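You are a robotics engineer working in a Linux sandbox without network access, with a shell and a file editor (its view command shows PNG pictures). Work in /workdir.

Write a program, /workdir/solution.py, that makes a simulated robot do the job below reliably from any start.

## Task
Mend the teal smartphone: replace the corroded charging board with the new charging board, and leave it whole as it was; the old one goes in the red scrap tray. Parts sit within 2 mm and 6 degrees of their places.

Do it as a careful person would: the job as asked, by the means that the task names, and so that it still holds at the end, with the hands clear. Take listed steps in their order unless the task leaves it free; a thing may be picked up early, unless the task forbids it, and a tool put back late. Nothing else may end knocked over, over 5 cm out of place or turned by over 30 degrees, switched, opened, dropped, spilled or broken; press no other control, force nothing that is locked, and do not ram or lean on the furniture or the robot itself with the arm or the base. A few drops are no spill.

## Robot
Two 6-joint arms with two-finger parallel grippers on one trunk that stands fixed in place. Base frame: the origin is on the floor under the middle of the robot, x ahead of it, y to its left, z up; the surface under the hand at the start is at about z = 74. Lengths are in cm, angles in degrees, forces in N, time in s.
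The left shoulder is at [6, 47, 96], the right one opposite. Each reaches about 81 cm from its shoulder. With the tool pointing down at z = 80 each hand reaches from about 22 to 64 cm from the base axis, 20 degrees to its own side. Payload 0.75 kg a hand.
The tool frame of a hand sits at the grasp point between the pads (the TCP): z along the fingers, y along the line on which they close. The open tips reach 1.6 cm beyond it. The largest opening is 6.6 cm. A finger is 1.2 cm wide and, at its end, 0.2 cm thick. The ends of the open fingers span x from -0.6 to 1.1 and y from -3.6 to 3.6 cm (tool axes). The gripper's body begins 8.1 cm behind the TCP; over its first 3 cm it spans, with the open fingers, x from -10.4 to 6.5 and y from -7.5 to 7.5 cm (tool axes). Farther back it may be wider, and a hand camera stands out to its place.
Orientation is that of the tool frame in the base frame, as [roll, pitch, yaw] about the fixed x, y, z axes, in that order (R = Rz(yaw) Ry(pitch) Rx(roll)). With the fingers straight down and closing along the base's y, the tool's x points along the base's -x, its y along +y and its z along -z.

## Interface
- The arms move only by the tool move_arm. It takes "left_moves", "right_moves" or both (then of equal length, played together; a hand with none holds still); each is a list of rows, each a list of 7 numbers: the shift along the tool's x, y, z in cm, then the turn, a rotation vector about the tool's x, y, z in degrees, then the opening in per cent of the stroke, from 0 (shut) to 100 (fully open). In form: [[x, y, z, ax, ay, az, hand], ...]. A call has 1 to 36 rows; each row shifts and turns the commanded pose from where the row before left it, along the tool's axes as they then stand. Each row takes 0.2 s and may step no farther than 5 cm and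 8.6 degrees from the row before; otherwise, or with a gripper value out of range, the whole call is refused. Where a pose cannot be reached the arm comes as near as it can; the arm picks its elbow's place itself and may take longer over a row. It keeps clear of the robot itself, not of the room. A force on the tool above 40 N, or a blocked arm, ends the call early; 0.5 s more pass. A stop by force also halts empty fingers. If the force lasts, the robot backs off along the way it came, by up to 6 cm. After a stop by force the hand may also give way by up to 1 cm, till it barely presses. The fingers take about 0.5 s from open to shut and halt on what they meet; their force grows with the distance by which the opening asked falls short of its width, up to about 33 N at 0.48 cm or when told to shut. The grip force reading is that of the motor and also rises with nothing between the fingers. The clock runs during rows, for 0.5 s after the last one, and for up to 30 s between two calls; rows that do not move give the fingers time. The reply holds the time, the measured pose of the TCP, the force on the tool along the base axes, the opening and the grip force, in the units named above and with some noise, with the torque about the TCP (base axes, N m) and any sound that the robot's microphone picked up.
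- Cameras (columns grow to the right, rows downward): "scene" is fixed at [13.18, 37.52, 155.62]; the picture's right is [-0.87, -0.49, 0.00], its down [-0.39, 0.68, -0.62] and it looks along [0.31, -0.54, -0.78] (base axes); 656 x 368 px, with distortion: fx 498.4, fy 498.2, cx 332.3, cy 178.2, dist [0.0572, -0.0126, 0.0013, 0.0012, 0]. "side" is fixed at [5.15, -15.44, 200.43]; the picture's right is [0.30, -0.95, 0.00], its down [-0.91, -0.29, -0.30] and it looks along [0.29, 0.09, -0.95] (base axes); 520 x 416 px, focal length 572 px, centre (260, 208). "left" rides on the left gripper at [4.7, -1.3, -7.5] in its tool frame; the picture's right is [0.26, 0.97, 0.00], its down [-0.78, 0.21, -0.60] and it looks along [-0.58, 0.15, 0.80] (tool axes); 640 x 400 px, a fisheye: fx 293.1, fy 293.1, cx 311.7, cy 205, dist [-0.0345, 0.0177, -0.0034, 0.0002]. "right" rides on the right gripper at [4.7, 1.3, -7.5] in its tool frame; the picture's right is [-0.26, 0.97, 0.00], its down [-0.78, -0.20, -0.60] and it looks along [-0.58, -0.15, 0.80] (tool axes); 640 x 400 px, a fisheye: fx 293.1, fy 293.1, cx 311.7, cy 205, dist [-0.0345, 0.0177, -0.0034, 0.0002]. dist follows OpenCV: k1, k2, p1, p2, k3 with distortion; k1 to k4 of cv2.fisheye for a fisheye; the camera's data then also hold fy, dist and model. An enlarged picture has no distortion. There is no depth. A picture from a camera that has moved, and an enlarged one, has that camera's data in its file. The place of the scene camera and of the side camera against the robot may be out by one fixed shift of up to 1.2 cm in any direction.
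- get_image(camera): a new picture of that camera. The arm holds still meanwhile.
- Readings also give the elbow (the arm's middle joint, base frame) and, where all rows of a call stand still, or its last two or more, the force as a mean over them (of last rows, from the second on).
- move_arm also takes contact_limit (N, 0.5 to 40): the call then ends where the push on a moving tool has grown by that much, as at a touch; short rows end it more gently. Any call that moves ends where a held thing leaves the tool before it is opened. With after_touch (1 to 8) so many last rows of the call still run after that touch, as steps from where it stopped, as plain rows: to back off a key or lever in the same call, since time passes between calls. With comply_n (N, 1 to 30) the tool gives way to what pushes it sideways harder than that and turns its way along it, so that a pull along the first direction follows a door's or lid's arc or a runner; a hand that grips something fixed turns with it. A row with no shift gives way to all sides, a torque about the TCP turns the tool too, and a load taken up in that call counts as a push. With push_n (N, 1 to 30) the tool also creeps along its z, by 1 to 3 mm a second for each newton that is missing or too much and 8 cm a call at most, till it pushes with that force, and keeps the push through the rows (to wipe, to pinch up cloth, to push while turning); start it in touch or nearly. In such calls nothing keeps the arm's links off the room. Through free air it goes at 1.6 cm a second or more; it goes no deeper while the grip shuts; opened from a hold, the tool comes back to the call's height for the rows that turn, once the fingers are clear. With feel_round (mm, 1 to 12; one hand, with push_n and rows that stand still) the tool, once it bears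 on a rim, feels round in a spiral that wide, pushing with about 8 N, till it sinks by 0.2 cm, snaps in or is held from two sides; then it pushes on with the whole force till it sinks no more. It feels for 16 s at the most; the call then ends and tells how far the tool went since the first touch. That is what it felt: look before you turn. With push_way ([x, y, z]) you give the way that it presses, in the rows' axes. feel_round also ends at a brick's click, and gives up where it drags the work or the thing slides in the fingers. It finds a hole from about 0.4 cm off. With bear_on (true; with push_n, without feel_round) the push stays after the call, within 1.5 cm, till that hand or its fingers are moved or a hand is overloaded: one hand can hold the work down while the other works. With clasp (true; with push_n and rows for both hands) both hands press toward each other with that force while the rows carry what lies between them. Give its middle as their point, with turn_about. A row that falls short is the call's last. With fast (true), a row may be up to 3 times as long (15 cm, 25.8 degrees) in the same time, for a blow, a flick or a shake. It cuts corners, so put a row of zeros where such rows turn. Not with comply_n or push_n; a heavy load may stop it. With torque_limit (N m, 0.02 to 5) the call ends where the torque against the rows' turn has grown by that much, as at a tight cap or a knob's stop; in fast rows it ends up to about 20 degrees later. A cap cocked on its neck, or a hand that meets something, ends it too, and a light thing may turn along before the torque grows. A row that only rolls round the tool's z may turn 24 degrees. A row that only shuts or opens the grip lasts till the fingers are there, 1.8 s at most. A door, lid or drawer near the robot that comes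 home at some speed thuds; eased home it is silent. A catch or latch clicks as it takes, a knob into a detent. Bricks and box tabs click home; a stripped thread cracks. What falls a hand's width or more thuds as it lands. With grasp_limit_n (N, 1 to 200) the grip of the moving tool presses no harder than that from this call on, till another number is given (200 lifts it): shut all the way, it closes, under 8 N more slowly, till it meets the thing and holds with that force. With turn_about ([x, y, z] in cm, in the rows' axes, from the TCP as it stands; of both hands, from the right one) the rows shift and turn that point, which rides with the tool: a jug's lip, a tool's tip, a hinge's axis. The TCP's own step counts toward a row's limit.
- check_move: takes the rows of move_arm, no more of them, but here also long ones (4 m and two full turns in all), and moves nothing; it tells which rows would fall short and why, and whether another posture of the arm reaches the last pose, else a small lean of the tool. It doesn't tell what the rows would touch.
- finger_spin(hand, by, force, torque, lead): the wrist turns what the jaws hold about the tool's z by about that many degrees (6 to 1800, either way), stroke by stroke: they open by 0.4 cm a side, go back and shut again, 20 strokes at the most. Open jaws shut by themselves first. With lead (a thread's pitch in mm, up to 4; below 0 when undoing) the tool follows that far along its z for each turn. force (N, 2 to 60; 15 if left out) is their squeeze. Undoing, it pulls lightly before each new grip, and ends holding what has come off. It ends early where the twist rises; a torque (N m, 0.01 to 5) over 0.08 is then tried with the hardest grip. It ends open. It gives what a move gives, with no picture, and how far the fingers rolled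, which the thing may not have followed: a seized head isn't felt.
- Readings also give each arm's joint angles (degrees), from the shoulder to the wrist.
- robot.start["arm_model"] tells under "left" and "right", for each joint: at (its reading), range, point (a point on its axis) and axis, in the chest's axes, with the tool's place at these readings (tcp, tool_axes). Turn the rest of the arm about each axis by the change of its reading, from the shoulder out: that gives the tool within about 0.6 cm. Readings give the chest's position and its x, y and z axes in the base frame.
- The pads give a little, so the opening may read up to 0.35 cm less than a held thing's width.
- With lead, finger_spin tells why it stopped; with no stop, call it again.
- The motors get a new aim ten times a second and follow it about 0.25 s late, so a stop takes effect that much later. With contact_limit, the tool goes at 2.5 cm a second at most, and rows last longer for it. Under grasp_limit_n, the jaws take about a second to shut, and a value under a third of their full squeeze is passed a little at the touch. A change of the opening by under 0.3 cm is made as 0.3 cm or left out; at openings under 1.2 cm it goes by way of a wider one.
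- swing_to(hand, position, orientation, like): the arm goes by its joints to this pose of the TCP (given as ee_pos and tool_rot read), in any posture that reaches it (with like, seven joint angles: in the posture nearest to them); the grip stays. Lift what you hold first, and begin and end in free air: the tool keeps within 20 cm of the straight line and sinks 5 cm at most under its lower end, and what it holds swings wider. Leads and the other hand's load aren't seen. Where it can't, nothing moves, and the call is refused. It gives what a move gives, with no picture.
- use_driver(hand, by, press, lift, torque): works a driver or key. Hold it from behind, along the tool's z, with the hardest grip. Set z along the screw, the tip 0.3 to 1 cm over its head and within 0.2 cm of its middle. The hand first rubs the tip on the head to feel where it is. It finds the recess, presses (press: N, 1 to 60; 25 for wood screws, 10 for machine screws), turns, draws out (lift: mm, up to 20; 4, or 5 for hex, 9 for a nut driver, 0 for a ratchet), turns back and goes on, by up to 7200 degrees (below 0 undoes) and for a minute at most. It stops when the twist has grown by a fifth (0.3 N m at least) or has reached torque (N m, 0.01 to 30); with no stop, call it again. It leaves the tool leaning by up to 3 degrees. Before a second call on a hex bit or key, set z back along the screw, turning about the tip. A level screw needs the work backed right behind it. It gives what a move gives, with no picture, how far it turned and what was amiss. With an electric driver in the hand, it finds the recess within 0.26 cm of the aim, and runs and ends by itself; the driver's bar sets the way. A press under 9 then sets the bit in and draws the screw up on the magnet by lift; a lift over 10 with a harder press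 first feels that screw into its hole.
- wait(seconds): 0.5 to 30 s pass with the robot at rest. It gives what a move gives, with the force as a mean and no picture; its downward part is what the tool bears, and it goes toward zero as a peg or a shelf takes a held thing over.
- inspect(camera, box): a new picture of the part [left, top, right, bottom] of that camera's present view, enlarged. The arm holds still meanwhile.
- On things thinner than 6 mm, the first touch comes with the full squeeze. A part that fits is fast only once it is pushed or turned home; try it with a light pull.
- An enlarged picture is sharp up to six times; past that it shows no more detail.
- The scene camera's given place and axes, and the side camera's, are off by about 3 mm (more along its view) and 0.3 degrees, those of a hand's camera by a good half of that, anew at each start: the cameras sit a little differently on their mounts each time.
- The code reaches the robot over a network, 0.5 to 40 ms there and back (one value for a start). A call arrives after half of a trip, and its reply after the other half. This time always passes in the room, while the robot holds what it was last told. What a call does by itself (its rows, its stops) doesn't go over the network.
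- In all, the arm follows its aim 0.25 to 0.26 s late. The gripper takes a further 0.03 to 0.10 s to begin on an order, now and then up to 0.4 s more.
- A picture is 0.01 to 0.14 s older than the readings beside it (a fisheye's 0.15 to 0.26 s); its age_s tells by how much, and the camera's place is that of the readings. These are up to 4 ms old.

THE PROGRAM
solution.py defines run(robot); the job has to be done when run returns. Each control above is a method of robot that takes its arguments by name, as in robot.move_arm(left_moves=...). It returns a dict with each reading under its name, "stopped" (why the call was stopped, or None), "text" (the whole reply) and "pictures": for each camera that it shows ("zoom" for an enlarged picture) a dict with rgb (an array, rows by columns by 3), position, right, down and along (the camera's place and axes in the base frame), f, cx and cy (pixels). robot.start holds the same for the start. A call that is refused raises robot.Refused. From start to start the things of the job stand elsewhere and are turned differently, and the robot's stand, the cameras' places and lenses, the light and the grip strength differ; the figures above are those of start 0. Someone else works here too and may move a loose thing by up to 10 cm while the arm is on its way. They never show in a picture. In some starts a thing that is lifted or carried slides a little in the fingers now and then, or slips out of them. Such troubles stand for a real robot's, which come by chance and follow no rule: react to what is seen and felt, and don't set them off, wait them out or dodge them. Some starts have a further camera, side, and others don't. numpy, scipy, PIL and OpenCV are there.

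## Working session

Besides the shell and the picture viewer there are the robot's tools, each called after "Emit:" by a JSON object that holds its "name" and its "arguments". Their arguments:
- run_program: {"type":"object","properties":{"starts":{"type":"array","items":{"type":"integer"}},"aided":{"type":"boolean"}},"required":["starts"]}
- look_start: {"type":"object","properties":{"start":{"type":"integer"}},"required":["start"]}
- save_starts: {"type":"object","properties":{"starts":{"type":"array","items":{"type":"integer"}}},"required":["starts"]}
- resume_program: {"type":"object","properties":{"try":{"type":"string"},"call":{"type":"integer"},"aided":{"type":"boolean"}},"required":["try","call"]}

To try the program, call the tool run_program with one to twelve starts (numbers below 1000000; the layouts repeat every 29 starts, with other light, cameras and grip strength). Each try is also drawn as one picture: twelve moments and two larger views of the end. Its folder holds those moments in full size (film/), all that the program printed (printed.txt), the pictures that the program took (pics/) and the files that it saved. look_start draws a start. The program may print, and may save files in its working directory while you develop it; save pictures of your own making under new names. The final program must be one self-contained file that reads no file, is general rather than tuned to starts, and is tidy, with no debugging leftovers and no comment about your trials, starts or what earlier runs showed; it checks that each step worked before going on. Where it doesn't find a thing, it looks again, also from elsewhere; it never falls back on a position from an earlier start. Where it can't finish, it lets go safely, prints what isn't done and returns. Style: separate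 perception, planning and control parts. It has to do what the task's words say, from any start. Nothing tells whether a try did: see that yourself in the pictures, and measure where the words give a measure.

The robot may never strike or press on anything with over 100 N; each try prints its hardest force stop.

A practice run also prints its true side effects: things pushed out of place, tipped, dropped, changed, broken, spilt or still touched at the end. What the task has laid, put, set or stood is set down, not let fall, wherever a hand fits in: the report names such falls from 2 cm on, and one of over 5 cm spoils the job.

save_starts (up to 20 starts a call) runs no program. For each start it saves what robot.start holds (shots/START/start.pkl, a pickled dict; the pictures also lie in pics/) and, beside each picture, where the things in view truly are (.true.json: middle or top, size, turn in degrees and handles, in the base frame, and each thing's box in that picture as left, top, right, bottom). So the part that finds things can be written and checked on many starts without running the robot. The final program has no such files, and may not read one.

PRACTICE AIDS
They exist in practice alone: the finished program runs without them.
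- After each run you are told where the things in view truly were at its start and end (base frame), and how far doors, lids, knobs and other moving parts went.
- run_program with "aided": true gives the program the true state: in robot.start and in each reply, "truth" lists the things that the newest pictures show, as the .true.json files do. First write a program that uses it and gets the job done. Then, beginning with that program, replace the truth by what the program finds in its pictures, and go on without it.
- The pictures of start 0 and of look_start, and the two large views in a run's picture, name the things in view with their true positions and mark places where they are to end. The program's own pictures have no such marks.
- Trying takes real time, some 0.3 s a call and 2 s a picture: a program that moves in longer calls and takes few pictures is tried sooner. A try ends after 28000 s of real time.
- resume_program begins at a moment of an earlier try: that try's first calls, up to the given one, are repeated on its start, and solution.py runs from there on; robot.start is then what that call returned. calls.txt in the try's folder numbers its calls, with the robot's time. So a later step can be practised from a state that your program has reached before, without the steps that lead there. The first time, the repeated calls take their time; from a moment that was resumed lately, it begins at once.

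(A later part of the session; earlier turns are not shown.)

```bash
cd /workdir; cat src/i_bench.py
```

```text
# ----------------------------------------------------------------------------- what lies on the bench

class Thing:
    """A body with its pose in the holder's frame, or with the hand that holds it.

    Its trail lists where it was lost, and then where it was thought to be found but was not.
    """

    def __init__(self, name, body, place=None, two_sided=False):
        self.name, self.body, self.place, self.two_sided = name, body, place, two_sided
        self.hand, self.in_hand, self.seated, self.lost = None, None, place is not None, False
        self.trail = []

    @property
    def pose(self):
        return self.hand.tip @ self.in_hand if self.hand else self.place

    @property
    def middle(self):
        return apply(self.pose, self.body.middle)

    @property
    def wide(self):
        """Whether its size in a picture tells how far away it is."""
        return self.body.high[1] - self.body.low[1] > 3

    @property
    def over_holder(self):
        return bool((np.abs(self.middle[:2]) < HOLDER.high[:2] + 1).all())

    def corners(self, margin=0.0):
        low, high = self.body.low - [margin, margin, 0], self.body.high + [margin, margin, 0]
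        return np.stack(np.meshgrid(*zip(low, high)), -1).reshape(-1, 3)

    def base(self):
        return self.corners()[::2]

    def move(self, motion):
        if self.hand:
            self.in_hand = rigid(inverse(self.hand.tip) @ motion @ self.pose)
        else:
            self.place = rigid(motion @ self.place)


class Grip:
    """Where the finger tips take a part, with their heading and the part's width there."""

    def __init__(self, point, yaw, width):
        self.point, self.yaw, self.width, self.misses = np.array(point, float), yaw, width, 0

    def hold(self, lean):
        """The pose of the finger tips on the part."""
        slant = np.sin(np.radians(lean))
        return pose(self.point + turn([0, 0, self.yaw]) @ [0.4 * slant, 0, 0.5 * abs(slant)], attitude(self.yaw, lean))

    def cover(self, play, lean=0, heights=(0.0,)):
        """Points that the fingers cover, at heights above their tips, when open by this much more than the width."""
        points = [(x, sign * (self.width / 2 + y), -height) for height in heights for sign in (-1, 1)
                  for x in np.linspace(-0.6 - 0.36 * height, 0.6 + 0.2 * height, 9)
                  for y in np.linspace(0.1, play / 2 + 0.3 + 0.45 * height, 7)]
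        return apply(self.hold(lean), points)


class Part(Thing):
    """A part of the phone; its body is drawn where it sits in the phone.

    Only the first of its grips suits the phone, where the fingers may open by play; the others free it from a corner.
    Outside the phone the finger tips go down to the level of its sole, and then up again by step.
    It is let go hover above its seat, looked at from so many sides, and pushed home at the points listed in presses.
    Its bed is the loose part that keeps it from going home if that has shifted.
    """

    def __init__(self, name, body, height, grips, play, hover, presses=(), sole=None, step=0.0, squeeze=200, sides=2,
                 bed=None, **options):
        super().__init__(name, body, **{"place": np.eye(4), **options})
        self.bed, self.refusals = bed, 0
        self.grips = [Grip((x, y, height), wrap(yaw + half), width) for half in (0, 180) for x, y, yaw, width in grips]
        self.grip, self.lean, self.play, self.hover, self.presses = self.grips[0], 0, play, hover, presses
        self.sole, self.step, self.squeeze, self.sides = body.low[2] if sole is None else sole, step, squeeze, sides

    @property
    def hold(self):
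        return self.grip.hold(self.lean)

    @property
    def misses(self):
        """How often the fingers have come for it since they last took it."""
        return sum(grip.misses for grip in self.grips)

    def start_afresh(self):
        self.trail = []
        for grip in self.grips:
            grip.misses = 0


def shapes(things):
    return [(thing.body, thing.pose) for thing in things]


def triangulate(part, sightings):
    """Correct a part's pose by all the views that showed it, each with where it showed its middle and what else."""
    if len(sightings) > 1:
        part.move(pose(meeting_point([(view.pose[:3, 3], middle) for view, middle, _ in sightings]) - part.middle))
    heading = yaw_of(part.place)
    for view, _, surroundings in sightings:
        pivot = part.place @ pose(part.body.middle)
        result = fit(view, [(part.body, part.place)], *surroundings, pivot, [0.01, 0.01, 0.01, 6, 6, 3], 0.22)
        if result.support > 0.45:
            part.move(result.motion)
    if tilt_of(part.place) < (7 if part.presses else 3.5):
        part.place = pose(part.middle, yaw=heading) @ pose(-part.body.middle)


class Bench:
    """The things of the job, and how pictures tell where they are."""

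    def __init__(self):
        on_board = dict(height=0.5, grips=[(-5.2, -2.02, 0, 0.73), (-5.15, -2.02, 90, 1.27)],
                        play=0.77, hover=0.3, sole=0.45)
        self.old = Part("corroded board", OLD_BOARD, **on_board)
        self.new = Part("new board", NEW_BOARD, **on_board, place=None)
        cable = Part("link cable", CABLE, 0.5, [(2.65, -0.8, 0, 1.4), (-4.55, -0.8, 0, 1.4)],
                     0.8, 0.33, [(-1, -0.8, 0.38)], bed=self.new, two_sided=True)
        battery = Part("battery", BATTERY, 0.63, [(x, 0, 0, 4.4) for x in (-0.9, -2.7, 0.9)] + [(-0.9, 0, 90, 5.6)],
                       0.8, 0.3)
        speaker = Part("loudspeaker", SPEAKER, 0.85, [(-5, 1.55, 0, 1.5), (-5, 1.55, 90, 1.4)],
                       0.6, 0.2, step=0.3, two_sided=True)
        guard = Part("connector guard", GUARD, 0.96, [(-5, -0.55, -90, 1.7), (-5, -0.55, 0, 2.0)],
                     0.6, 0.3, [(-5, -0.55, 1.2)], bed=speaker, two_sided=True)
        coil = Part("charging coil", COIL, 0.78, [(-0.8, 0, 0, 5.0), (-0.8, 0, 90, 4.0)],
                    0.8, 0.5, squeeze=12, bed=battery, two_sided=True)
        cover = Part("back cover", COVER, 0.75, [(x, 0, 0, 5.8) for x in (-1.5, -4, 3)],
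                     0.8, 0.4, [(0, 0, 1.38)], sides=1, bed=coil)
        self.stack = [cable, battery, speaker, guard, coil, cover]
        self.frame = Part("phone's frame", FRAME, 0.18, [(-1.5, 0, 0, 5.8)], 0.8, 0.3, [(0, 0.5, 0.4)])
        self.holder, self.tray = Thing("holder", HOLDER, np.eye(4)), Thing("scrap tray", TRAY, two_sided=True)
        self.pad, self.mat = Thing("pad", PAD), Thing("ribbed mat", MAT, two_sided=True)
        self.holder.seated = False
        self.things = [self.holder, self.frame, self.old, self.new, *self.stack, self.tray, self.pad, self.mat]

    def phone(self):
        return [thing for thing in self.things if thing.seated and self.frame.seated]

    def seat(self, part):
        """The pose of a part that sits in the phone, or that of the phone's frame in the holder."""
        return np.eye(4) if part is self.frame else self.frame.place.copy()

    def known(self):
        return [thing for thing in self.things if thing.pose is not None and not thing.lost]

    def held_by(self, hand):
        return next((thing for thing in self.things if thing.hand is hand), None)

    def besides(self, things):
        """The known things other than these.  While the new board stands on its pad, the pad goes with it."""
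        known = self.known()
        mounted = self.new in things and self.new in known and self.pad in known
        mounted = mounted and np.linalg.norm((self.new.middle - self.pad.middle)[:2]) < 1.5
        return [thing for thing in known if thing not in things and not (mounted and thing is self.pad)]

    def loose(self, movers):
        """The other parts whose outline is not sure: they are held, or lie on the holder but not in their seat."""
        return [thing for thing in self.besides(movers)
                if isinstance(thing, Part) and not thing.seated and (thing.hand or thing.over_holder)]

    def surroundings(self, hand, movers=()):
        """The other things as two lists of (body, pose): those whose outline is sure, and the rest."""
        loose = self.loose(movers)
        sure = [thing for thing in self.besides(movers) if thing not in loose]
        return shapes(sure), shapes(loose) + (hand.fingers() if hand else [])

    def match(self, hand, view, movers, *leeway):
        riders = [thing for thing in self.loose(movers) if self.holder in movers and not thing.hand]
        return fit(view, shapes(movers), *self.surroundings(hand, [*movers, *riders]), *leeway, riders=shapes(riders))

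    def anchor(self, hand, view, reach):
        """Correct the hand's pose by where a view shows the holder, and the phone's by its play in the holder."""
        pivot = pose([*np.clip(hand.tip[:2, 3], -5, 5), 0.3])

        def match(reach):
            return self.match(hand, view, [self.holder, *self.phone()], pivot,
                              [reach, reach, reach, 3, 3, 3], reach, 3 * min(reach, 2))

        result = match(reach)
        if result.support < 0.62:
            wider = match(2.5 * reach)
            result = wider if wider.support > result.support + 0.06 else result
        if result.support < (0.38 if reach < 1 else 0.45) or result.count < 70:
            return False
        hand.correct(result.motion)
        view.pose = hand.camera
        result = self.match(hand, view, [self.holder], pivot, [0.05, 0.05, 0.05, 0.5, 0.5, 0.5], 0.15, 0)
        if result.support > 0.6 and result.count > 150:
            hand.correct(result.motion)
            view.pose = hand.camera
        if self.frame.seated:
            result = self.match(hand, view, self.phone(), np.eye(4), [0.05, 0.05, 0.001, 0.01, 0.01, 0.3], 0.15, 0)
            for thing in self.phone() if result.support > 0.55 and result.count > 80 else []:
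                thing.move(result.motion)
        return True

    def measure(self, hand, view, thing, reach, twist, rise, tilt, close_up=False):
        """Correct a thing's pose by a view.  It may be off by reach and twist, and up or down by rise and tilt."""
        pivot = thing.pose @ pose(thing.body.middle)

        def match(rise, tilt):
            return self.match(hand, view, [thing], pivot, [reach, reach, rise, tilt, tilt, max(twist, 1)], reach, twist)

        result = match(rise, tilt) if thing.wide else match(rise if close_up else 0.005, min(tilt, 0.3))
        if result.support < 0.7 and not thing.seated:
            looser = match(max(rise, 0.3), max(tilt, 3.0))
            result = looser if looser.support > result.support + 0.12 else result
        found = result.support > 0.5 and result.count >= 16
        found = found and (thing.hand is not None or self.resembles(hand, view, thing, result.motion) > -0.1)
        if found:
            thing.move(result.motion)
        return found

    def resembles(self, hand, view, thing, motion=np.eye(4)):
        return likeness(view, thing.body, motion @ thing.pose, *self.surroundings(hand, [thing]))

    def sight(self, hand, views, thing, level=0.0):
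        """The best rating and pose, in any of some views, of a thing that stands level."""
        return best_of(entry for view in views for entry in
                       self.identify(hand, view, thing, likely_places(view, thing.body, level, np.zeros(2), 26)))

    def review(self, hand, view):
        """Note just where a view shows the mat and the wide parts on the bench, and which of these are plainly gone."""
        for thing in self.besides([self.holder, self.tray, self.pad]):
            if thing.wide and not (thing.hand or thing.over_holder):
                found = self.measure(hand, view, thing, 1.5, 4, 0.01, 0.1)
                thing.lost = not found and thing is not self.mat and self.resembles(hand, view, thing) < -0.1
        if self.mat.place is None:
            score, place = self.sight(hand, [view], self.mat)
            self.mat.place = place if score > 0.5 else None

    def ground(self, points, thing):
        """The height of whatever, other than this thing, lies at these points."""
        eye = np.array([0, 0, 2000.0])
        rays = points * [1, 1, 0] - eye
        rays /= np.linalg.norm(rays, axis=1, keepdims=True)
        scene = [(other.body, pose(-eye) @ other.pose) for other in self.besides([thing]) if not other.hand]
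        return np.maximum(eye[2] + cast(scene, rays)[0] * rays[:, 2], BENCH)

    def at_rest(self, thing, place):
        """The pose in which a thing comes to rest on the others if it is let down from a pose."""
        body = thing.body
        x, y = (np.linspace(body.low[k], body.high[k], 9) - body.middle[k] for k in (0, 1))
        grid = np.stack([*np.meshgrid(x, y), np.zeros((9, 9))], -1).reshape(-1, 3)
        centre = pose(apply(place, body.middle) * [1, 1, 0], yaw=yaw_of(place))
        slopes = np.array(list(itertools.product(np.linspace(-0.6, 0.6, 25), repeat=2)))
        levels = (self.ground(apply(centre, grid), thing) - slopes @ grid[:, :2].T).max(1)
        best = (levels + 0.05 * np.abs(slopes).sum(1)).argmin()
        pitch, roll = np.degrees(np.arctan(slopes[best]))
        return centre @ pose([0, 0, levels[best]], turn([roll, -pitch, 0])) @ pose(-np.r_[body.middle[:2], body.low[2]])

    def behind(self, view, thing, place):
        """A pose shifted along the line of sight to the height at which a thing would come to rest from it."""
        centre = apply(place, thing.body.middle)
        sight = centre - view.pose[:3, 3]
        return pose(sight * (apply(self.at_rest(thing, place), thing.body.middle) - centre)[2] / sight[2]) @ place

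    def guesses(self, view, thing, middle, radius):
        """Poses at which a view may show a thing lying on the bench or on something else."""
        body = thing.body

        def lying(level, middle, radius, **options):
            yaws = range(0, 180 if thing.two_sided else 360, 10 if (body.high - body.low).max() < 6 else 6)
            return likely_places(view, body, level - body.low[2], middle, radius, 3, yaws, **options)

        places = lying(BENCH, middle, radius) + lying(BENCH, middle, radius, share=0.15)
        if thing is self.tray:
            return places
        places += lying(BENCH + 0.5, middle, radius, ground=None)
        for support, level, colour in ((self.holder, 0.0, ORANGE), (self.holder, 0.7, DARK), (self.tray, -1.0, RED),
                                       (self.mat, -0.3, np.add(PAD_BLUE, GROOVE) / 2), (self.stack[-1], -0.5, TEAL)):
            if support in self.besides([thing]) and np.abs(support.middle[:2] - middle).max() < radius + 7:
                area = (support.middle, 9) if radius > 9 else (middle, radius)
                places += lying(level, *area, ground=colour)
        rests = [self.at_rest(thing, self.behind(view, thing, self.behind(view, thing, place))) for place in places]
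        places = rests + [place for place, rest in zip(places, rests) if tilt_of(rest) > 8]
        if thing is self.new:
            places += likely_places(view, body, PEDESTAL, middle, radius)
        if thing.place is not None and thing.over_holder:
            places += [self.seat(thing), self.at_rest(thing, thing.place)]
        return places

    def rate(self, hand, view, thing, place, slack=1.0):
        """How well a view shows a thing near a pose, and at what pose.  It may lie higher or tilted by the slack."""
        others, vague = self.surroundings(hand, [thing])
        reach = float(np.clip(0.15 * np.linalg.norm((thing.body.high - thing.body.low)[:2]), 0.5, 2))
        tilt = 2 * slack + 0.4 * tilt_of(place)
        spread = [reach, reach, 0.3 * slack, tilt, tilt, 6]
        result = fit(view, [(thing.body, place)], others, vague, place @ pose(thing.body.middle), spread, reach, 6,
                     faintest=0.35 if thing.body is BATTERY else 0.55)
        heading = 0.0 if thing.place is None else yaw_of(thing.place)
        options = sorted([result.motion @ place, half_turned(thing.body, result.motion @ place)],
                         key=lambda option: abs(wrap(yaw_of(option) - heading)))
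        score, place = best_of((likeness(view, thing.body, option, others, vague), option)
                               for option in (options[:1] if thing.two_sided else options))
        twin = {self.old: self.new, self.new: self.old}.get(thing)
        if twin and likeness(view, twin.body, place, others, vague) > score + 0.1:
            score = 0.0
        score *= np.interp(result.support, [0, 0.65, 1], [0, 1, 1.2])
        return score - self.doubt(view, thing, place, others + vague), place

    def doubt(self, view, thing, place, scene):
        """What speaks against a pose: it is mostly hidden, far from where the thing was lost, or was wrong before.

        So does a tilt of a narrow thing, which hardly shows in a picture.
        """
        points = apply(place, thing.body.points)
        seen = in_sight(view.pose, scene, points) & view.holds(view.project(apply(inverse(view.pose), points)))
        gaps = [np.linalg.norm((apply(place, thing.body.middle) - spot)[:2]) for spot in thing.trail] or [0]
        return (0.6 * max(0.0, 0.6 - seen.mean()) + 0.006 * max(0.0, gaps[0] - 11) + 0.12 * np.less(gaps[1:], 1.5).sum()
                + 0.003 * tilt_of(place) * (not thing.wide))

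    def identify(self, hand, view, thing, guesses):
        """The ratings and poses that come of some guesses, the best first."""
        rated = [self.rate(hand, view, thing, place, 0.7 if thing.wide else 0.1) for place in guesses]
        return sorted(rated, key=lambda entry: -entry[0])

    def close_up(self, hand, view, thing, place):
        """The best rating and pose of a thing that lies, in whatever way, near a pose."""
        guesses = self.guesses(view, thing, apply(place, thing.body.middle)[:2], 1.5)
        score, place = best_of(self.rate(hand, view, thing, guess) for guess in [place, *guesses])
        sight = apply(place, thing.body.middle) - view.pose[:3, 3]
        lower = [pose(sight * drop / abs(sight[2])) @ place for drop in (0, 0.5, 1.0) if thing.wide]
        return best_of([(score, place)] + [self.rate(hand, view, thing, guess) for guess in lower])
```

```bash
cd /workdir; cat src/j_plan.py
```

```text
# ----------------------------------------------------------------------------- planning

REACH = 57.0
LEANS = (0, 5, -5, 10, -10, 15, -15, 20, -20, 25, -25, 30, -30)


def overreach(hand, tip):
    """By how much a pose lies beyond a hand's easy reach, or too near to the trunk."""
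    return max(hand.stretch(tip) - REACH, 1.5 * (0.6 - hand.arm.chain.room(hand.tool_for(tip))))


def easiest_lean(hand, tips, leans=LEANS):
    """The least lean with which a hand reaches all the poses tips(lean) at ease, and by how much it overreaches."""
    best = 0, np.inf
    for lean in leans:
        if best[1] <= np.interp(abs(lean), [15, 20, 25], [-0.7, 0.3, 2.0]):
            break
        excess = max((overreach(hand, tip) for tip in tips(lean)), default=-REACH)
        if excess < best[1] - 0.3:
            best = lean, excess
    return best


def lean_for(hand, grip, places, leans=LEANS):
    return easiest_lean(hand, lambda lean: [place @ grip.hold(lean) for place in places], leans)


def openings(bench, part, grip):
    """By how much more than its width the fingers may open round a part, at what cost, and with which leans."""
    if part.seated:
        return [(part.play, 0.0, LEANS)]
    tips = apply(part.place @ grip.hold(0), [(0, sign * (grip.width / 2 + 0.8), 0) for sign in (-1, 1)])
    ways, unfooted = [], (bench.ground(tips, None) < tips[:, 2] - 0.8).all() and not part.over_holder
    for play, cost in ((part.play if part.over_holder else 1.4, 0.0), (0.8, 1.0), (0.5, 4.0)):
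        points = np.concatenate([apply(part.place, grip.cover(min(play, STROKE - grip.width), lean, (0, 0.7, 1.4, 2.1)))
                                 for lean in LEANS])
        ground = bench.ground(points, part)
        overlaps = ((ground - points[:, 2]) * (ground > BENCH)).reshape(len(LEANS), -1).max(1)
        ways.append((play, cost + 5 * unfooted, np.compress(overlaps < 0.05, LEANS)))
        if (overlaps < 0.05).all():
            return ways
    return ways + [(0.5, 12 + 10 * overlaps.min(), np.compress(overlaps < overlaps.min() + 0.1, LEANS))]


def grip_plan(bench, part, hands, takers, goals):
    """The cost of taking a part so that one of the takers brings it to the goals, and (hand, grip, lean, play)."""
    best = np.inf, None
    for grip in part.grips[:1] if part.seated else part.grips:
        for (play, cost, leans), hand, direct in itertools.product(openings(bench, part, grip), hands, (True, False)):
            cost += 5 * grip.misses * (not part.seated) + 3 * (hand is not hands[0]) + 6 * (not direct)
            if cost < best[0] and (not direct or grip is part.grips[0] and hand in takers):
                lean, excess = lean_for(hand, grip, [part.place, *goals] if direct else [part.place], leans)
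                cost += abs(lean) / 20 + 2 * max(excess, 0) + 6 * max(excess - 1.5, 0)
                if cost < best[0] and excess < 3:
                    best = cost, (hand, grip, lean, play)
    return best


def drag_plan(bench, space, part, hands):
    """For a part that cannot be gripped as it lies: a hand, the pose of its shut tips on it, and a freeing shift."""
    free, grip = space.without(part, bench.known()), part.grips[0]
    points = grid_over(footprint(part, part.place, 0.2))
    top = apply(part.place, [*part.body.middle[:2], part.body.high[2]])
    shifts = [turn([0, 0, heading]) @ [length, 0, 0] for length in (3, 5, 7, 9) for heading in range(0, 360, 30)]
    for shift in sorted(shifts, key=lambda shift: np.linalg.norm(shift) + 60 * space.clutter(free, points + shift)):
        after, beyond = pose(shift) @ part.place, pose(1.2 * shift) @ part.place
        if any(lean_for(hand, grip, [beyond])[1] < 0.3 and hand.stretch(after @ grip.hold(0)) < np.inf
               for hand in hands):
            for lean, hand, yaw in itertools.product((0, -15, 15, -30, 30, -45, 45), hands, (0, 45, -45)):
                tip = Grip(top, yaw, 0).hold(lean)
                if all(hand.stretch(pose(way) @ tip) < REACH + 1 for way in ([-1, 0, 0], [0, 0, 2], shift)):
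                    return hand, tip, shift
    return None


def vantage(hand, point, height, rotation=attitude()):
    """A pose in reach from which the camera looks down on a point, or on the bench as near to it as can be."""
    tip = pose([*point[:2], height], rotation)
    chain = hand.arm.chain
    for _ in range(40):
        tip[:3, 3] += hand.base[:3, 0] * max(0.0, 0.5 - chain.room(hand.tool_for(tip)))
        if chain.stretch(hand.tool_for(tip)) < REACH:
            break
        toward = (apply(hand.base, chain.shoulder) - tip[:3, 3]) * [1, 1, 0]
        tip[:3, 3] += toward / np.linalg.norm(toward)
    return tip


def side_views(hand, point):
    """Poses from which to look at a point from different sides: the present side first, then the easiest."""
    def station(yaw):
        return vantage(hand, point - turn([0, 0, yaw]) @ [2.5, 0, 0], 3.2, attitude(yaw))

    def effort(yaw):
        return hand.stretch(station(yaw)) + 10 * np.linalg.norm((station(yaw)[:3, 3] - point)[:2])

    present = 90 * round(wrap(yaw_of(hand.tip) + 180) / 90)
    easiest = min((-90, 90), key=effort)
    yaws = (present, 0, -present) if present else (0, easiest, -easiest)
    return [station(yaw) for yaw in yaws if effort(yaw) < np.inf]


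def lookouts(hands, space, near, height, stances):
    """Hands with poses from which to look over the bench, round a point first, and the middle of what each adds."""
    def inset(spots):
        """Counts in the strip before the trunk, which lies in too deep a shadow to be on the map."""
        return np.maximum(space.inset(spots), space.inset(spots + [7, 0]))

    points = np.array(list(itertools.product(np.arange(-36, 22, 2.0), np.arange(-34, 35, 2.0), [BENCH])))
    points = points[inset(points[:, :2]) > -2]
    distance = np.linalg.norm(points[:, :2] - near[:2], axis=1)
    weights = np.exp(-distance ** 2 / 18) + 0.2 * (distance < 12) + 0.004
    stations = []
    for hand, x, y, (yaw, lean) in itertools.product(hands, range(-30, 13, 3), range(-28, 29, 4), stances):
        tip, chain = pose([x, y, height], attitude(yaw, lean)), hand.arm.chain
        if chain.stretch(hand.tool_for(tip)) < REACH and chain.room(hand.tool_for(tip)) > 0.5 and inset(tip[:2, 3]) > 3:
            local = apply(inverse(tip @ inverse(TIP) @ hand.mount), points)
            seen = hand.lens.holds(hand.lens.project(local), 30)
            seen &= in_sight(hand.mount, OPEN_FINGERS, apply(hand.mount, local))
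            quality = seen * np.clip((32 - np.linalg.norm(local, axis=1)) / 14, 0, 1)
            ease = (1.0 if hand is hands[0] else 0.4) * (1.0 if (yaw, lean) == stances[0] else 0.8)
            stations.append((hand, tip, quality, ease))
    for _ in range(12):
        ranked = sorted(stations, key=lambda station: -station[3] * weights @ station[2])
        for hand, tip, quality, _ in ranked:
            if hand.stretch(tip) < np.inf:
                yield hand, tip, np.average(points[:, :2], 0, weights * quality + 1e-12)
                weights = weights * (1 - 0.9 * quality)
                break


def grid_over(outline):
    """Points on the bench top that fill a rectangle."""
    along, across = (share.reshape(-1, 1) for share in np.meshgrid(*[np.linspace(0, 1, 12)] * 2))
    points = outline[0] + along * (outline[1] - outline[0]) + across * (outline[3] - outline[0])
    return np.c_[points, np.full(len(points), BENCH)]


def sidelong(hand, part, tip, outline, space):
    """A pose near a given one from which the camera sees most of a rectangle on the bench, past the held part."""
    points, best = grid_over(outline), (-np.inf, tip)
    for back in (-4, -2, 0, 2, 4):
        for side in (-8, -5, 0, 5, 8):
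            option = pose(turn([0, 0, yaw_of(tip) + 180]) @ [back, side, 0]) @ tip
            motion = option @ inverse(hand.tip)
            camera = motion @ hand.camera
            scene = [(body, motion @ place) for body, place in [(part.body, part.pose), *hand.fingers()]]
            seen = in_sight(camera, scene, points) & hand.lens.holds(hand.lens.project(apply(inverse(camera), points)))
            score = seen.mean() - 0.01 * np.hypot(back, side)
            over_bench = space.inset(option[:2, 3]) > min(5, space.inset(tip[:2, 3]))
            if score > best[0] and over_bench and hand.stretch(option) < REACH + 1:
                best = score, option
    return best[1]


def footprint(part, place, margin):
    """The outline, on the bench, of a part with the fingers opened on it."""
    points = np.r_[part.corners(), part.grip.cover(1.0), part.grips[0].cover(1.0)]
    (x0, y0), (x1, y1) = points.min(0)[:2] - margin, points.max(0)[:2] + margin
    return apply(place, [(x0, y0, 0), (x1, y0, 0), (x1, y1, 0), (x0, y1, 0)])[:, :2]


def on_bench(part, spot, yaw, level=BENCH):
    return pose([*spot, level], yaw=yaw) @ pose(-np.r_[part.body.middle[:2], part.body.low[2]])


class FreeSpace:
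    """A map of the bench top that was seen to be bare, with the places set aside for parts."""

    RADIUS, CELL = 36.0, 0.25

    def __init__(self):
        self.line = np.arange(-int(self.RADIUS / self.CELL), int(self.RADIUS / self.CELL) + 1) * self.CELL
        self.bare = np.zeros((len(self.line),) * 2, bool)
        self.blocked = np.zeros(self.bare.shape, np.uint8)
        self.spots, self.border = {}, np.zeros((1, 3))

    def add(self, view):
        self.bare |= bare_bench(view, np.zeros(2), self.RADIUS, self.CELL)
        self.border = ConvexHull(np.r_[self.line[np.argwhere(self.bare)[:, ::-1]], HOLDER.corners[:, :2]]).equations

    def inset(self, points):
        """How far points are, at least, from the edge of the bench."""
        return -(points @ self.border[:, :2].T + self.border[:, 2]).max(-1)

    def block(self, points):
        """Note that something lies on these points."""
        for cell in np.rint(points[:, :2] / self.CELL + len(self.line) // 2).astype(int).tolist():
            cv2.circle(self.blocked, cell, 4, 1, -1)

    def paint(self, mask, outline, origin, value):
        cv2.fillConvexPoly(mask, cv2.convexHull(np.rint(outline / self.CELL + origin).astype(np.int32)), value)

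    def without(self, part, things):
        """The cells that a part may cover."""
        free = cv2.erode(self.bare.astype(np.uint8) & ~self.blocked, np.ones((3, 3)), borderValue=0)
        outlines = [footprint(other, place, 0.3) for other, place in self.spots.items() if other is not part]
        outlines += [apply(thing.pose, thing.corners(1.0))[:, :2] for thing in things
                     if thing is not part and not thing.hand]
        for outline in outlines:
            self.paint(free, outline, len(free) // 2, 0)
        return free

    def clutter(self, free, points):
        """The share of some points that do not lie in free cells."""
        column, row = np.clip(np.rint(points[:, :2] / self.CELL).astype(int) + len(free) // 2, 0, len(free) - 1).T
        return 1 - free[row, column].mean()

    def find(self, part, things, reachers, near, margin):
        """A pose on the bare bench for a part, close to a point and in reach of each (hand, hold)."""
        taken, options = 1.0 - self.without(part, things).astype(np.float32), []
        spots = np.stack(np.meshgrid(self.line, self.line), -1)
        remoteness = np.linalg.norm(spots - near[:2], axis=2) + 1.5 * np.maximum(6 - self.inset(spots), 0)
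        for heading in (0, 90, -90):
            yaw = heading - part.grips[0].yaw
            place, stamp = on_bench(part, (0, 0), yaw), np.zeros((81, 81), np.uint8)
            self.paint(stamp, footprint(part, place, margin), 40, 1)
            cost = remoteness + abs(heading) / 15
            cost[cv2.filter2D(taken, -1, stamp.astype(np.float32), borderType=cv2.BORDER_REPLICATE) > 0.5] = np.inf
            for hand, hold in reachers:
                chain, tool = hand.arm.chain, hand.tool_for(place @ hold)
                offset = hand.base[:3, :3] @ (apply(tool, chain.wrist) - chain.shoulder)
                stretch = np.hypot(np.linalg.norm(spots + offset[:2], axis=2), offset[2])
                room = chain.room(tool) + spots @ hand.base[:2, 0]
                cost += 4 * np.maximum(stretch - (REACH - 2), 0) + np.maximum(2 - room, 0)
                cost[(stretch > REACH + 1) | (stretch < 28) | (room < 0.2)] = np.inf
            while cost.min() < np.inf:
                spot = spots.reshape(-1, 2)[cost.argmin()]
                place = on_bench(part, spot, yaw)
                if all(hand.stretch(place @ hold) < np.inf for hand, hold in reachers):
                    options.append((cost.min(), place))
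                    break
                cost[np.linalg.norm(spots - spot, axis=2) < 2] = np.inf
        return min(options, key=lambda option: option[0])[1] if options else None


def tray_plan(tray, part, hands):
    """The hand, the place in the tray and the lean of the fingers with which a part is best laid there."""
    grip = part.grips[0]
    fingers = [(x, y, -2.6) for x in (-1.3, 1.3) for y in np.array([-1, 1]) * (grip.width / 2 + 2.0)]
    options = []
    for x, y, yaw in itertools.product(np.arange(-4, 4.1), np.arange(-2, 2.1), range(-90, 91, 30)):
        place = on_bench(part, apply(tray.place, [x, y, 0])[:2], yaw, BENCH + 0.4)
        for lean in range(0, 41, 10):
            tip = place @ grip.hold(lean)
            outline = apply(inverse(tray.place), np.r_[apply(place, part.base()), apply(tip, fingers)])
            if (np.abs(outline[:, :2]) < TRAY.high[:2] - 0.9).all():
                for hand in hands:
                    excess = max(hand.arm.chain.stretch(hand.tool_for(raised(tip, 2))) - REACH, 0)
                    cost = 0.5 * np.hypot(x, y) + abs(yaw) / 60 + (lean / 10) ** 2 + 5 * excess
                    options.append((cost + 8 * (hand is not hands[0]), hand, place, lean))
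    for _, hand, place, lean in sorted(options, key=lambda option: option[0]):
        if hand.stretch(place @ grip.hold(lean)) < REACH + 2:
            return hand, place, lean
    raise Trouble("the scrap tray is out of reach")
```

```bash
cd /workdir; cat src/k_handling.py
```

```text
class Handling:
    """Looking for things, and taking, setting down, seating and pressing one part."""

    def __init__(self, robot):
        self.robot, self.bench, self.space = robot, Bench(), FreeSpace()
        self.arms, self.hands, self.active = [Arm(robot, side) for side in ("right", "left")], [], None

    # ---- getting about

    def cruise(self, part=None):
        """The height of the finger tips at which they, and a part that may swing in them, pass over everything."""
        top = max(apply(thing.pose, thing.corners())[:, 2].max() for thing in self.bench.known() if thing is not part)
        if part and part.hand:
            corners = apply(part.pose, part.corners()) - part.hand.tip[:3, 3]
            swing = 0.15 * np.linalg.norm(corners[:, :2], axis=1).max()
            return max(top + 0.9, min(top + 0.9 + swing, BENCH + 4.6)) - corners[:, 2].min()
        return top + 1.5

    def retire(self, hand):
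        """Take an empty hand up and to its own side, out of the other's way."""
        if self.bench.held_by(hand) is None:
            hand.rise(max(0.0, 8 - hand.tip[2, 3]), pace=2.0)
            hand.arm.stand_aside()

    def use(self, hand):
        if self.active not in (None, hand):
            self.retire(self.active)
        self.active = hand
        if not hand.oriented:
            self.orient(hand)

    # ---- looking

    def orient(self, hand):
        """Find how a hand's camera sits and, where it can, the holder; gives the views that showed the holder."""
        bench, views = self.bench, []
        hand.arm.opening = 100.0
        body = Body([solid for thing in [bench.holder, *bench.phone()] for solid in thing.body.solids])
        shoulder = apply(hand.base, hand.arm.chain.shoulder)
        heading = np.degrees(np.arctan2(-shoulder[1], -shoulder[0]))
        for back, height, yaw in ((5, 14, 0), (15, 9, 0), (12, 14, heading), (18, 7, heading), (8, 18, -heading / 2)):
            hand.travel(vantage(hand, turn([0, 0, yaw]) @ [-back, 0, 0], height, attitude(yaw)), height)
            if hand.clarity < 0.86:
                hand.calibrate()
            view = hand.look()
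            for place in likely_places(view, body, 0.0, np.zeros(2), 8, count=2, yaws=range(-12, 13, 4)):
                hand.correct(place)
                view.pose = hand.camera
                if bench.anchor(hand, view, 1.2):
                    views.append(view)
                    break
                hand.correct(inverse(place))
                view.pose = hand.camera
            if views and hand.clarity >= 0.86:
                break
        hand.oriented = True
        return views

    def search(self, thing):
        """Look for a thing from one place after another, and more closely at what may be it."""
        bench, thing.lost, thing.seated = self.bench, True, False
        thing.trail.append(np.zeros(3) if thing.place is None else thing.middle)
        load = bench.held_by(self.active)
        hands = [self.active] + [hand for hand in self.hands if hand is not self.active and not load]
        height, lean = (self.cruise(load), load.lean) if load else (7.0, 0)
        stances = [(0, lean), (90, lean), (-90, lean)] + ([] if load else [(0, -25)])
        best = 0.33, None
        for hand, tip, middle in lookouts(hands, self.space, thing.trail[0], height, stances):
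            self.use(hand)
            hand.arm.opening = 0.0 if load else 100.0
            hand.travel(tip, min(height, 6))
            view = hand.look()
            if np.linalg.norm(tip[:2, 3]) < 14:
                bench.anchor(hand, view, 0.7)
            bench.review(hand, view)
            spots = []
            for score, place in bench.identify(hand, view, thing, bench.guesses(view, thing, middle, 15)):
                spot = apply(place, thing.body.middle)
                new = all(np.linalg.norm(spot - old) > 1 for old in spots)
                if new and score > 0.15 and best[0] < 0.62 and len(spots) < 3:
                    spots.append(spot)
                    closer = hand.look(apply(place, thing.corners(1.0)))
                    best = best_of([best, bench.close_up(hand, closer, thing, place)])
                    log("search", thing.name, tip, score, spot, best[0], best[1])  # DEV
            if best[0] >= 0.62:
                break
        if best[1] is None:
            raise Trouble(f"the {thing.name} is not to be seen")
        thing.place, thing.lost = best[1], False
        truth()  # DEV

    def phone_view(self, hand, point=None):
        """A picture of the part of the phone round a point or the fingers, by which the hand's pose is corrected."""
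        middle = np.clip(hand.tip[:3, 3] if point is None else point, [-4, -1, 0.5], [2, 1, 0.5])
        view = hand.look([middle + (x, y, 0) for x in (-4.2, 4.2) for y in (-4.6, 4.6)])
        hidden = any(thing.trail and thing.over_holder for thing in self.bench.known())
        if not self.bench.anchor(hand, view, 0.3 if hand.tip[2, 3] < 2.5 else 0.7) and not hidden:
            raise Trouble("the holder is not to be seen")
        return view

    def watch(self, hand, part, reach):
        """Look at a part under the fingers; it may be off by reach."""
        bench = self.bench
        if part.over_holder:
            view = self.phone_view(hand)
            latched = part.seated and part.presses
            found = latched or bench.measure(hand, view, part, 0.4 * reach, 5 * reach, 0.1 * reach, 1.5 * reach)
            found = found or reach < 0.5 or part.seated and part.misses or bench.resembles(hand, view, part) > 0.4
            if part.seated and not found:
                part.grip.misses += 1
                raise Trouble(f"the {part.name} does not seem to lie in its seat")
        else:
            view = hand.look(apply(part.place, part.corners(reach + 0.2)))
            found = bench.measure(hand, view, part, reach, 10 * reach, 0.4 * reach, 1.5 * reach, close_up=True)
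            resemblance = bench.resembles(hand, view, part)
            log("resembles", part.name, resemblance)  # DEV
            found = resemblance > 0.7 or found and (reach < 0.5 or resemblance > 0.25)
        if not found:
            score, place = bench.close_up(hand, view, part, part.place)
            log("close up", score, place, tilt_of(place))  # DEV
            part.place, part.lost = (place, False) if score > 0.5 else (part.place, True)
            raise Trouble(f"the {part.name} is not where it was")

    def spot_is_clear(self, hand, part, place):
        """Look, from beside it, whether the bench is still bare where a held part is to go."""
        outline = footprint(part, place, 0.2)
        tip = place @ inverse(part.in_hand)
        tip[2, 3] = self.cruise(part)
        hand.travel(sidelong(hand, part, tip, outline, self.space), tip[2, 3])
        points, marked = marks_on_bench(hand.look(), sum(self.bench.surroundings(hand), []), outline.mean(0), 9)
        inside = Delaunay(outline).find_simplex(points[:, :2]) >= 0
        log("spot check", part.name, int(inside.sum()), int((marked & inside).sum()), int(marked.sum()))  # DEV
        if (marked & inside).sum() < 8:
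            return True
        self.space.block(points[marked])
        return False

    # ---- handling one part

    def pick(self, part, hand, grip, lean, play):
        self.use(hand)
        part.grip, part.lean = grip, lean
        hand.arm.opening = min(100.0, 100 * (grip.width + play) / STROKE)
        clear = part.body.high[2] - grip.point[2] + 0.4
        hand.travel(raised(part.place @ part.hold, clear + 2.2), self.cruise())
        self.watch(hand, part, 1.0)
        hand.go(raised(part.place @ part.hold, clear + 0.2), pace=1.0)
        grip.misses += 1
        for _ in range(2):
            self.approach(hand, part, clear, 0.15)
            if -self.grip_error(hand, part)[2] > clear + 0.8:
                raise Trouble(f"something stops the fingers above the {part.name}")
            if np.abs(self.grip_error(hand, part)[:2]).max() < 0.13:
                break
        if part.over_holder:
            self.reach_in(hand, part)
        else:
            self.stand_by(hand, part, play)
        snaps = hand.arm.snaps - bool(part.seated and part.presses)
        hand.grip(0, part.squeeze)
        log("grip", lean, part.grips.index(grip), play, self.grip_error(hand, part), hand)  # DEV
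        too_high = part.seated and -self.grip_error(hand, part)[2] > 0.17 + 0.05 * part.misses
        if too_high or not self.grips(hand, part):
            self.adjust_grip(hand, part)
            raise Trouble(f"the fingers did not close well on the {part.name}")
        part.start_afresh()
        taken = step_of(inverse(part.place @ part.hold) @ hand.tip) * [1, 0, 1, 0, 1, 0]
        part.hand, part.in_hand, part.seated = hand, inverse(part.hold @ nudge(taken)), False
        self.free(part, snaps)
        self.check_grip(part)

    def free(self, part, snaps):
        """Lift a gripped part.  If the phone's frame pops out of its catch and comes along, twist the part in it."""
        hand, frame, start = part.hand, self.bench.frame, part.hand.tip
        for twist in (4, -4, 0):
            self.lift(part)
            if part is frame or not part.over_holder or frame.seated and hand.arm.snaps >= snaps:
                return
            frame.seated, before = False, frame.place
            hand.go(raised(start, 1.5), 0.3, learn=0.0)
            if self.bench.measure(hand, self.phone_view(hand), frame, 0.6, 3, 0.4, 5) and self.misfit(part)[1] > 0.75:
                frame.seated = (self.misfit(frame) < [0.2, 0.08]).all()
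                log("frame", frame.place, tilt_of(frame.place), frame.seated)  # DEV
                return
            frame.place = before
            hand.go(start, 0.2, learn=0.0)
            turned = before @ pose(part.grip.point, yaw=twist) @ pose(-part.grip.point)
            hand.settle(raised(turned @ inverse(part.in_hand), 0.05), apply(part.in_hand, part.base()), 0.1, 0.2, 3)
            log("twisted", hand.tip[:3, 3] - start[:3, 3], yaw_of(part.pose), hand)  # DEV
        self.let_go(hand, part, part.play)
        raise Trouble(f"the {part.name} sticks in the frame")

    def lift(self, part):
        hand, start = part.hand, part.hand.tip
        for height, pace in ((0.45, 0.15), (1.0, 0.2), (2.0, 0.35), (3.0, 0.5), (4.0, 0.5)):
            hand.go(raised(start, height), pace, learn=0.0)
            log("lift", height, hand.tip[:3, 3] - start[:3, 3])  # DEV
            if hand.tip[2, 3] - start[2, 3] > 0.6:
                return
        raise Trouble(f"the {part.name} does not come loose")

    def drag(self, part, hand, tip, shift):
        """Slide a part over the bench, under the shut finger tips, to where it can be gripped."""
        on_part = inverse(part.place) @ tip
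        self.use(hand)
        hand.arm.opening = 100.0
        hand.travel(raised(tip, 2.0), self.cruise())
        self.bench.measure(hand, hand.look(apply(part.place, part.corners(1.2))), part, 1.0, 10, 0.1, 1.0)
        hand.grip(0)
        hand.settle(raised(part.place @ on_part, 0.4), [(0, 0, 0)], 0.2, 0.2)
        hand.touch()
        log("drag", part.name, shift, hand)  # DEV
        hand.slide(shift)
        log("dragged", hand)  # DEV
        hand.rise(1.5, pace=0.3)
        part.move(pose(shift))
        part.start_afresh()
        self.search(part)

    def grips(self, hand, part):
        return abs(hand.arm.gap - (part.grip.width - 0.1)) < 0.2

    def check_grip(self, part):
        if not self.grips(part.hand, part):
            raise Trouble(f"the {part.name} slipped out of the fingers")

    def adjust_grip(self, hand, part):
        """After a grip that closed on something else, aim a little higher; after one that missed, a little lower."""
        if part.seated:
            part.grip.point[2] += 0.05 * np.sign(hand.arm.gap - part.grip.width)
        hand.grip(max(part.grip.width, hand.arm.gap) + 0.5)

    def grip_error(self, hand, part):
        """How far the finger tips are from their place on a part: along them, across them and downward."""
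        level = inverse(part.grip.hold(0))
        return (level @ inverse(part.place) @ hand.tip - level @ part.hold)[:3, 3]

    def approach(self, hand, part, height, upright):
        points = [(0, sign * part.grip.width / 2, 0) for sign in (-1, 1)]
        hand.settle(raised(part.place @ part.hold, height), points, 0.12, upright, tries=3)
        self.watch(hand, part, 0.3)
        log("pick", part.name, height, self.grip_error(hand, part), hand)  # DEV

    def reach_in(self, hand, part):
        """Bring the open fingers to a part in the phone, by sight."""
        for tries_left in range(4, -1, -1):
            self.approach(hand, part, 0.0, 0.06)
            if (np.abs(self.grip_error(hand, part)) < [0.2, 0.2, 0.08]).all() or not tries_left:
                hand.relax()
                log("relaxed", self.grip_error(hand, part))  # DEV
                if (np.abs(self.grip_error(hand, part)) < [0.25, 0.25, 0.12]).all():
                    return

    def stand_by(self, hand, part, play):
        """Stand the open fingers down on either side of a part, which tells just how low it lies."""
        def above_sole(height):
            return raised(part.place @ part.hold, part.sole - part.grip.point[2] + height)

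        for attempt in range(4):
            if attempt:
                hand.rise(0.4, pace=0.2)
            hand.settle(above_sole(0.3), [(0, 0, 0)], min(0.15, play / 6), 0.2, 3)
            hand.touch()
            sole = apply(part.place, [*part.grip.point[:2], part.sole])
            rise = hand.lowest - sole[2]
            log("touch", rise, hand)  # DEV
            if rise > 0.38 + 0.05 * part.misses:
                hand.rise(0.5, pace=0.2)
                break
            if rise > -0.6:
                sight = sole - hand.camera[:3, 3]
                part.move(pose(sight * rise / sight[2]))
            if part.step or rise <= -0.6:
                hand.settle(above_sole(part.step), [(0, 0, 0)], 0.2, 0.08)
                hand.relax()
            else:
                hand.ease()
            view = hand.look(apply(part.place, part.corners(0.7)))
            if not any(self.bench.measure(hand, view, part, reach, 10 * reach, 0.01, 0.5) for reach in (0.3, 0.8)):
                hand.rise(1.2, pace=0.3, rest=2)
                self.watch(hand, part, 1.0)
                if attempt < 2:
                    continue
                break
            log("eased", hand.lowest - sole[2] - rise, self.grip_error(hand, part), hand)  # DEV
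            along, across, down = self.grip_error(hand, part)
            if (np.array([abs(along), abs(across), -down]) < np.array([0.25, 0.45, 0.15]) + 0.05 * attempt).all():
                return
        raise Trouble(f"the fingers do not come down beside the {part.name}")

    def let_go(self, hand, part, play):
        part.place, part.hand = part.pose, None
        hand.grip(part.grip.width + play)

    def tip_for(self, part, place, tilt=0.0):
        """The pose of the finger tips that puts a held part at a pose, or stands it there on its edge by a tilt."""
        tip = place @ inverse(part.in_hand) @ pose(rotation=turn([0, -tilt, 0]))
        level, tilted = (apply(where, part.corners())[:, 2].min() for where in (place, tip @ part.in_hand))
        return raised(tip, level - tilted)

    def set_down(self, part, place, slack, tilt=0.0):
        """Set a held part down at a pose; False if it meets something higher above that than the slack."""
        hand, tip = part.hand, self.tip_for(part, place, tilt)
        hand.travel(raised(tip, 1.2), self.cruise(part))
        self.check_grip(part)
        hand.step(raised(tip, 0.25), learn=0.0)
        hand.touch()
        rise = hand.tip[2, 3] - tip[2, 3]
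        log("set", part.name, rise, hand)  # DEV
        if rise > slack:
            hand.rise(1.5, pace=0.4)
            return False
        hand.correct(pose([0, 0, min(rise, 0.5)]))
        hand.ease()
        self.let_go(hand, part, 1.2)
        part.place = pose((part.middle - apply(place, part.body.middle)) * [1, 1, 0]) @ place
        hand.rise(0.8, pace=0.3)
        hand.rise(2.4, rest=2)
        self.watch(hand, part, 0.7)
        log("lies", part.name, part.middle, yaw_of(part.place), tilt_of(part.place))  # DEV
        return True

    def misfit(self, part):
        """How far the lower corners of a part are beside their seat in the phone at most, and above it on the whole."""
        errors = apply(inverse(self.bench.seat(part)) @ part.pose, part.base()) - part.base()
        log("   misfit", errors.mean(0))  # DEV
        return np.array([np.linalg.norm(errors[:, :2], axis=1).max(), errors[:, 2].mean()])

    def check_slide(self, part):
        """See from close up whether a narrow part has slid along the fingers, which a wider picture does not tell."""
        hand, before = part.hand, part.in_hand
        if not part.wide:
            view = hand.look(apply(part.pose, part.corners(0.7)))
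            self.bench.measure(hand, view, part, 0.5, 5, 0.3, 1.0, close_up=True)
            slide = (apply(part.in_hand, part.body.middle) - apply(before, part.body.middle))[2]
            log("slide", slide)  # DEV
            if abs(slide) < 0.15:
                part.in_hand = before

    def find_in_fingers(self, part, view, reaches):
        """Correct the pose of a held part by a view; it may have slid in the fingers or swung round them."""
        hand, before = part.hand, part.in_hand
        for reach, swing in [(reach, 0) for reach in reaches] + [(1.0, swing) for swing in (7, -7, 14, -14)]:
            part.in_hand = pose(rotation=turn([0, swing, 0])) @ before
            if self.bench.measure(hand, view, part, reach, 10 * reach, 0.1 * reach, 3 * reach):
                return
        part.in_hand = before
        raise Trouble(f"the {part.name} is not to be seen in the fingers")

    def seat(self, part):
        """Line a held part up just above its seat, and let it go."""
        bench, hand = self.bench, part.hand
        above = bench.seat(part) @ inverse(part.in_hand)
        above[2, 3] = self.cruise(part)
        hand.travel(above, above[2, 3])
        self.check_slide(part)
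        for attempt in range(15):
            self.check_grip(part)
            self.find_in_fingers(part, self.phone_view(hand), (0.4, 1.0) if attempt == 0 else (0.2, 0.5, 1.0))
            log("seat", part.name, step_of(inverse(part.hold) @ inverse(part.in_hand)))  # DEV
            if (self.misfit(part) < [0.06 + 0.004 * attempt, part.hover + 0.12]).all():
                hand.relax()
                if (self.misfit(part) < [0.09 + 0.004 * attempt, part.hover + 0.2]).all():
                    self.let_go(hand, part, part.play)
                    return hand.rise(0.6, pace=0.2)
            points = apply(part.in_hand, part.base())
            goal = raised(bench.seat(part), part.hover) @ inverse(part.in_hand)
            if attempt % 5:
                hand.settle(goal, points, 0.05, 0.1, tries=5)
            else:
                hand.arm.offset[0] = 0.0
                hand.settle(raised(goal, 0.4), points, 0.15, 0.1, tries=2)
        raise Trouble(f"the {part.name} cannot be lined up with its seat")

    def locate(self, hand, part):
        """Find from its sides just how a part lies on the phone or the holder; False if it is not to be seen there."""
        bench, sightings = self.bench, []
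        guess = part.place  # DEV
        hand.arm.opening = 100.0
        for tip in side_views(hand, part.middle):
            hand.travel(tip, 2.6)
            view = self.phone_view(hand, part.middle)
            if any(bench.measure(hand, view, part, reach, 12 * reach, 0.3 * reach, 6 * reach) for reach in (0.4, 1.2)):
                sightings.append((view, part.middle, bench.surroundings(hand, [part])))
            log("side", yaw_of(tip), len(sightings), part.middle - apply(guess, part.body.middle), yaw_of(part.place), tilt_of(part.place))  # DEV
            if len(sightings) == part.sides:
                triangulate(part, sightings)
                return True
        return False

    def is_seated(self, hand, part, slack):
        """Draw the hand back and look whether a part lies in its seat, or loose on its catch, within the slack."""
        hand.rise(max(0.0, 2.6 - hand.tip[2, 3]))
        part.place, part.seated = self.bench.seat(part), False
        part.lost = not self.locate(hand, part)
        log("check", part.name, not part.lost, tilt_of(part.place))  # DEV
        part.seated = not part.lost and (self.misfit(part) < [slack + 0.08, slack + 0.25 * bool(part.presses)]).all()
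        truth()  # DEV
        for thing in self.bench.phone():
            thing.place = self.bench.seat(thing)
        return part.seated

    def press(self, hand, part, point):
        """Push on a point of a part with the shut finger tips, till it snaps home."""
        top = self.bench.frame.place @ pose(point)
        lean = easiest_lean(hand, lambda lean: [top @ pose(rotation=attitude(0, lean))])[0]
        slant = np.sin(np.radians(lean))
        spot = top @ pose([0.3 * np.sign(slant), 0, 0.5 * abs(slant)], attitude(0, lean))
        hand.arm.opening, snaps = 0.0, hand.arm.snaps
        hand.travel(raised(spot, 1.5), self.cruise())
        hand.grip(0)
        self.phone_view(hand)
        hand.settle(raised(spot, 0.5), [(0, 0, 0)], 0.1, 0.15)
        hand.touch()
        log("press", lean, hand.tip[:3, 3] - spot[:3, 3], hand)  # DEV
        if hand.arm.snaps <= snaps:
            hand.bear(32)
        log("pressed", hand.tip[:3, 3] - spot[:3, 3])  # DEV
        hand.rise(0.8, pace=0.3)
```

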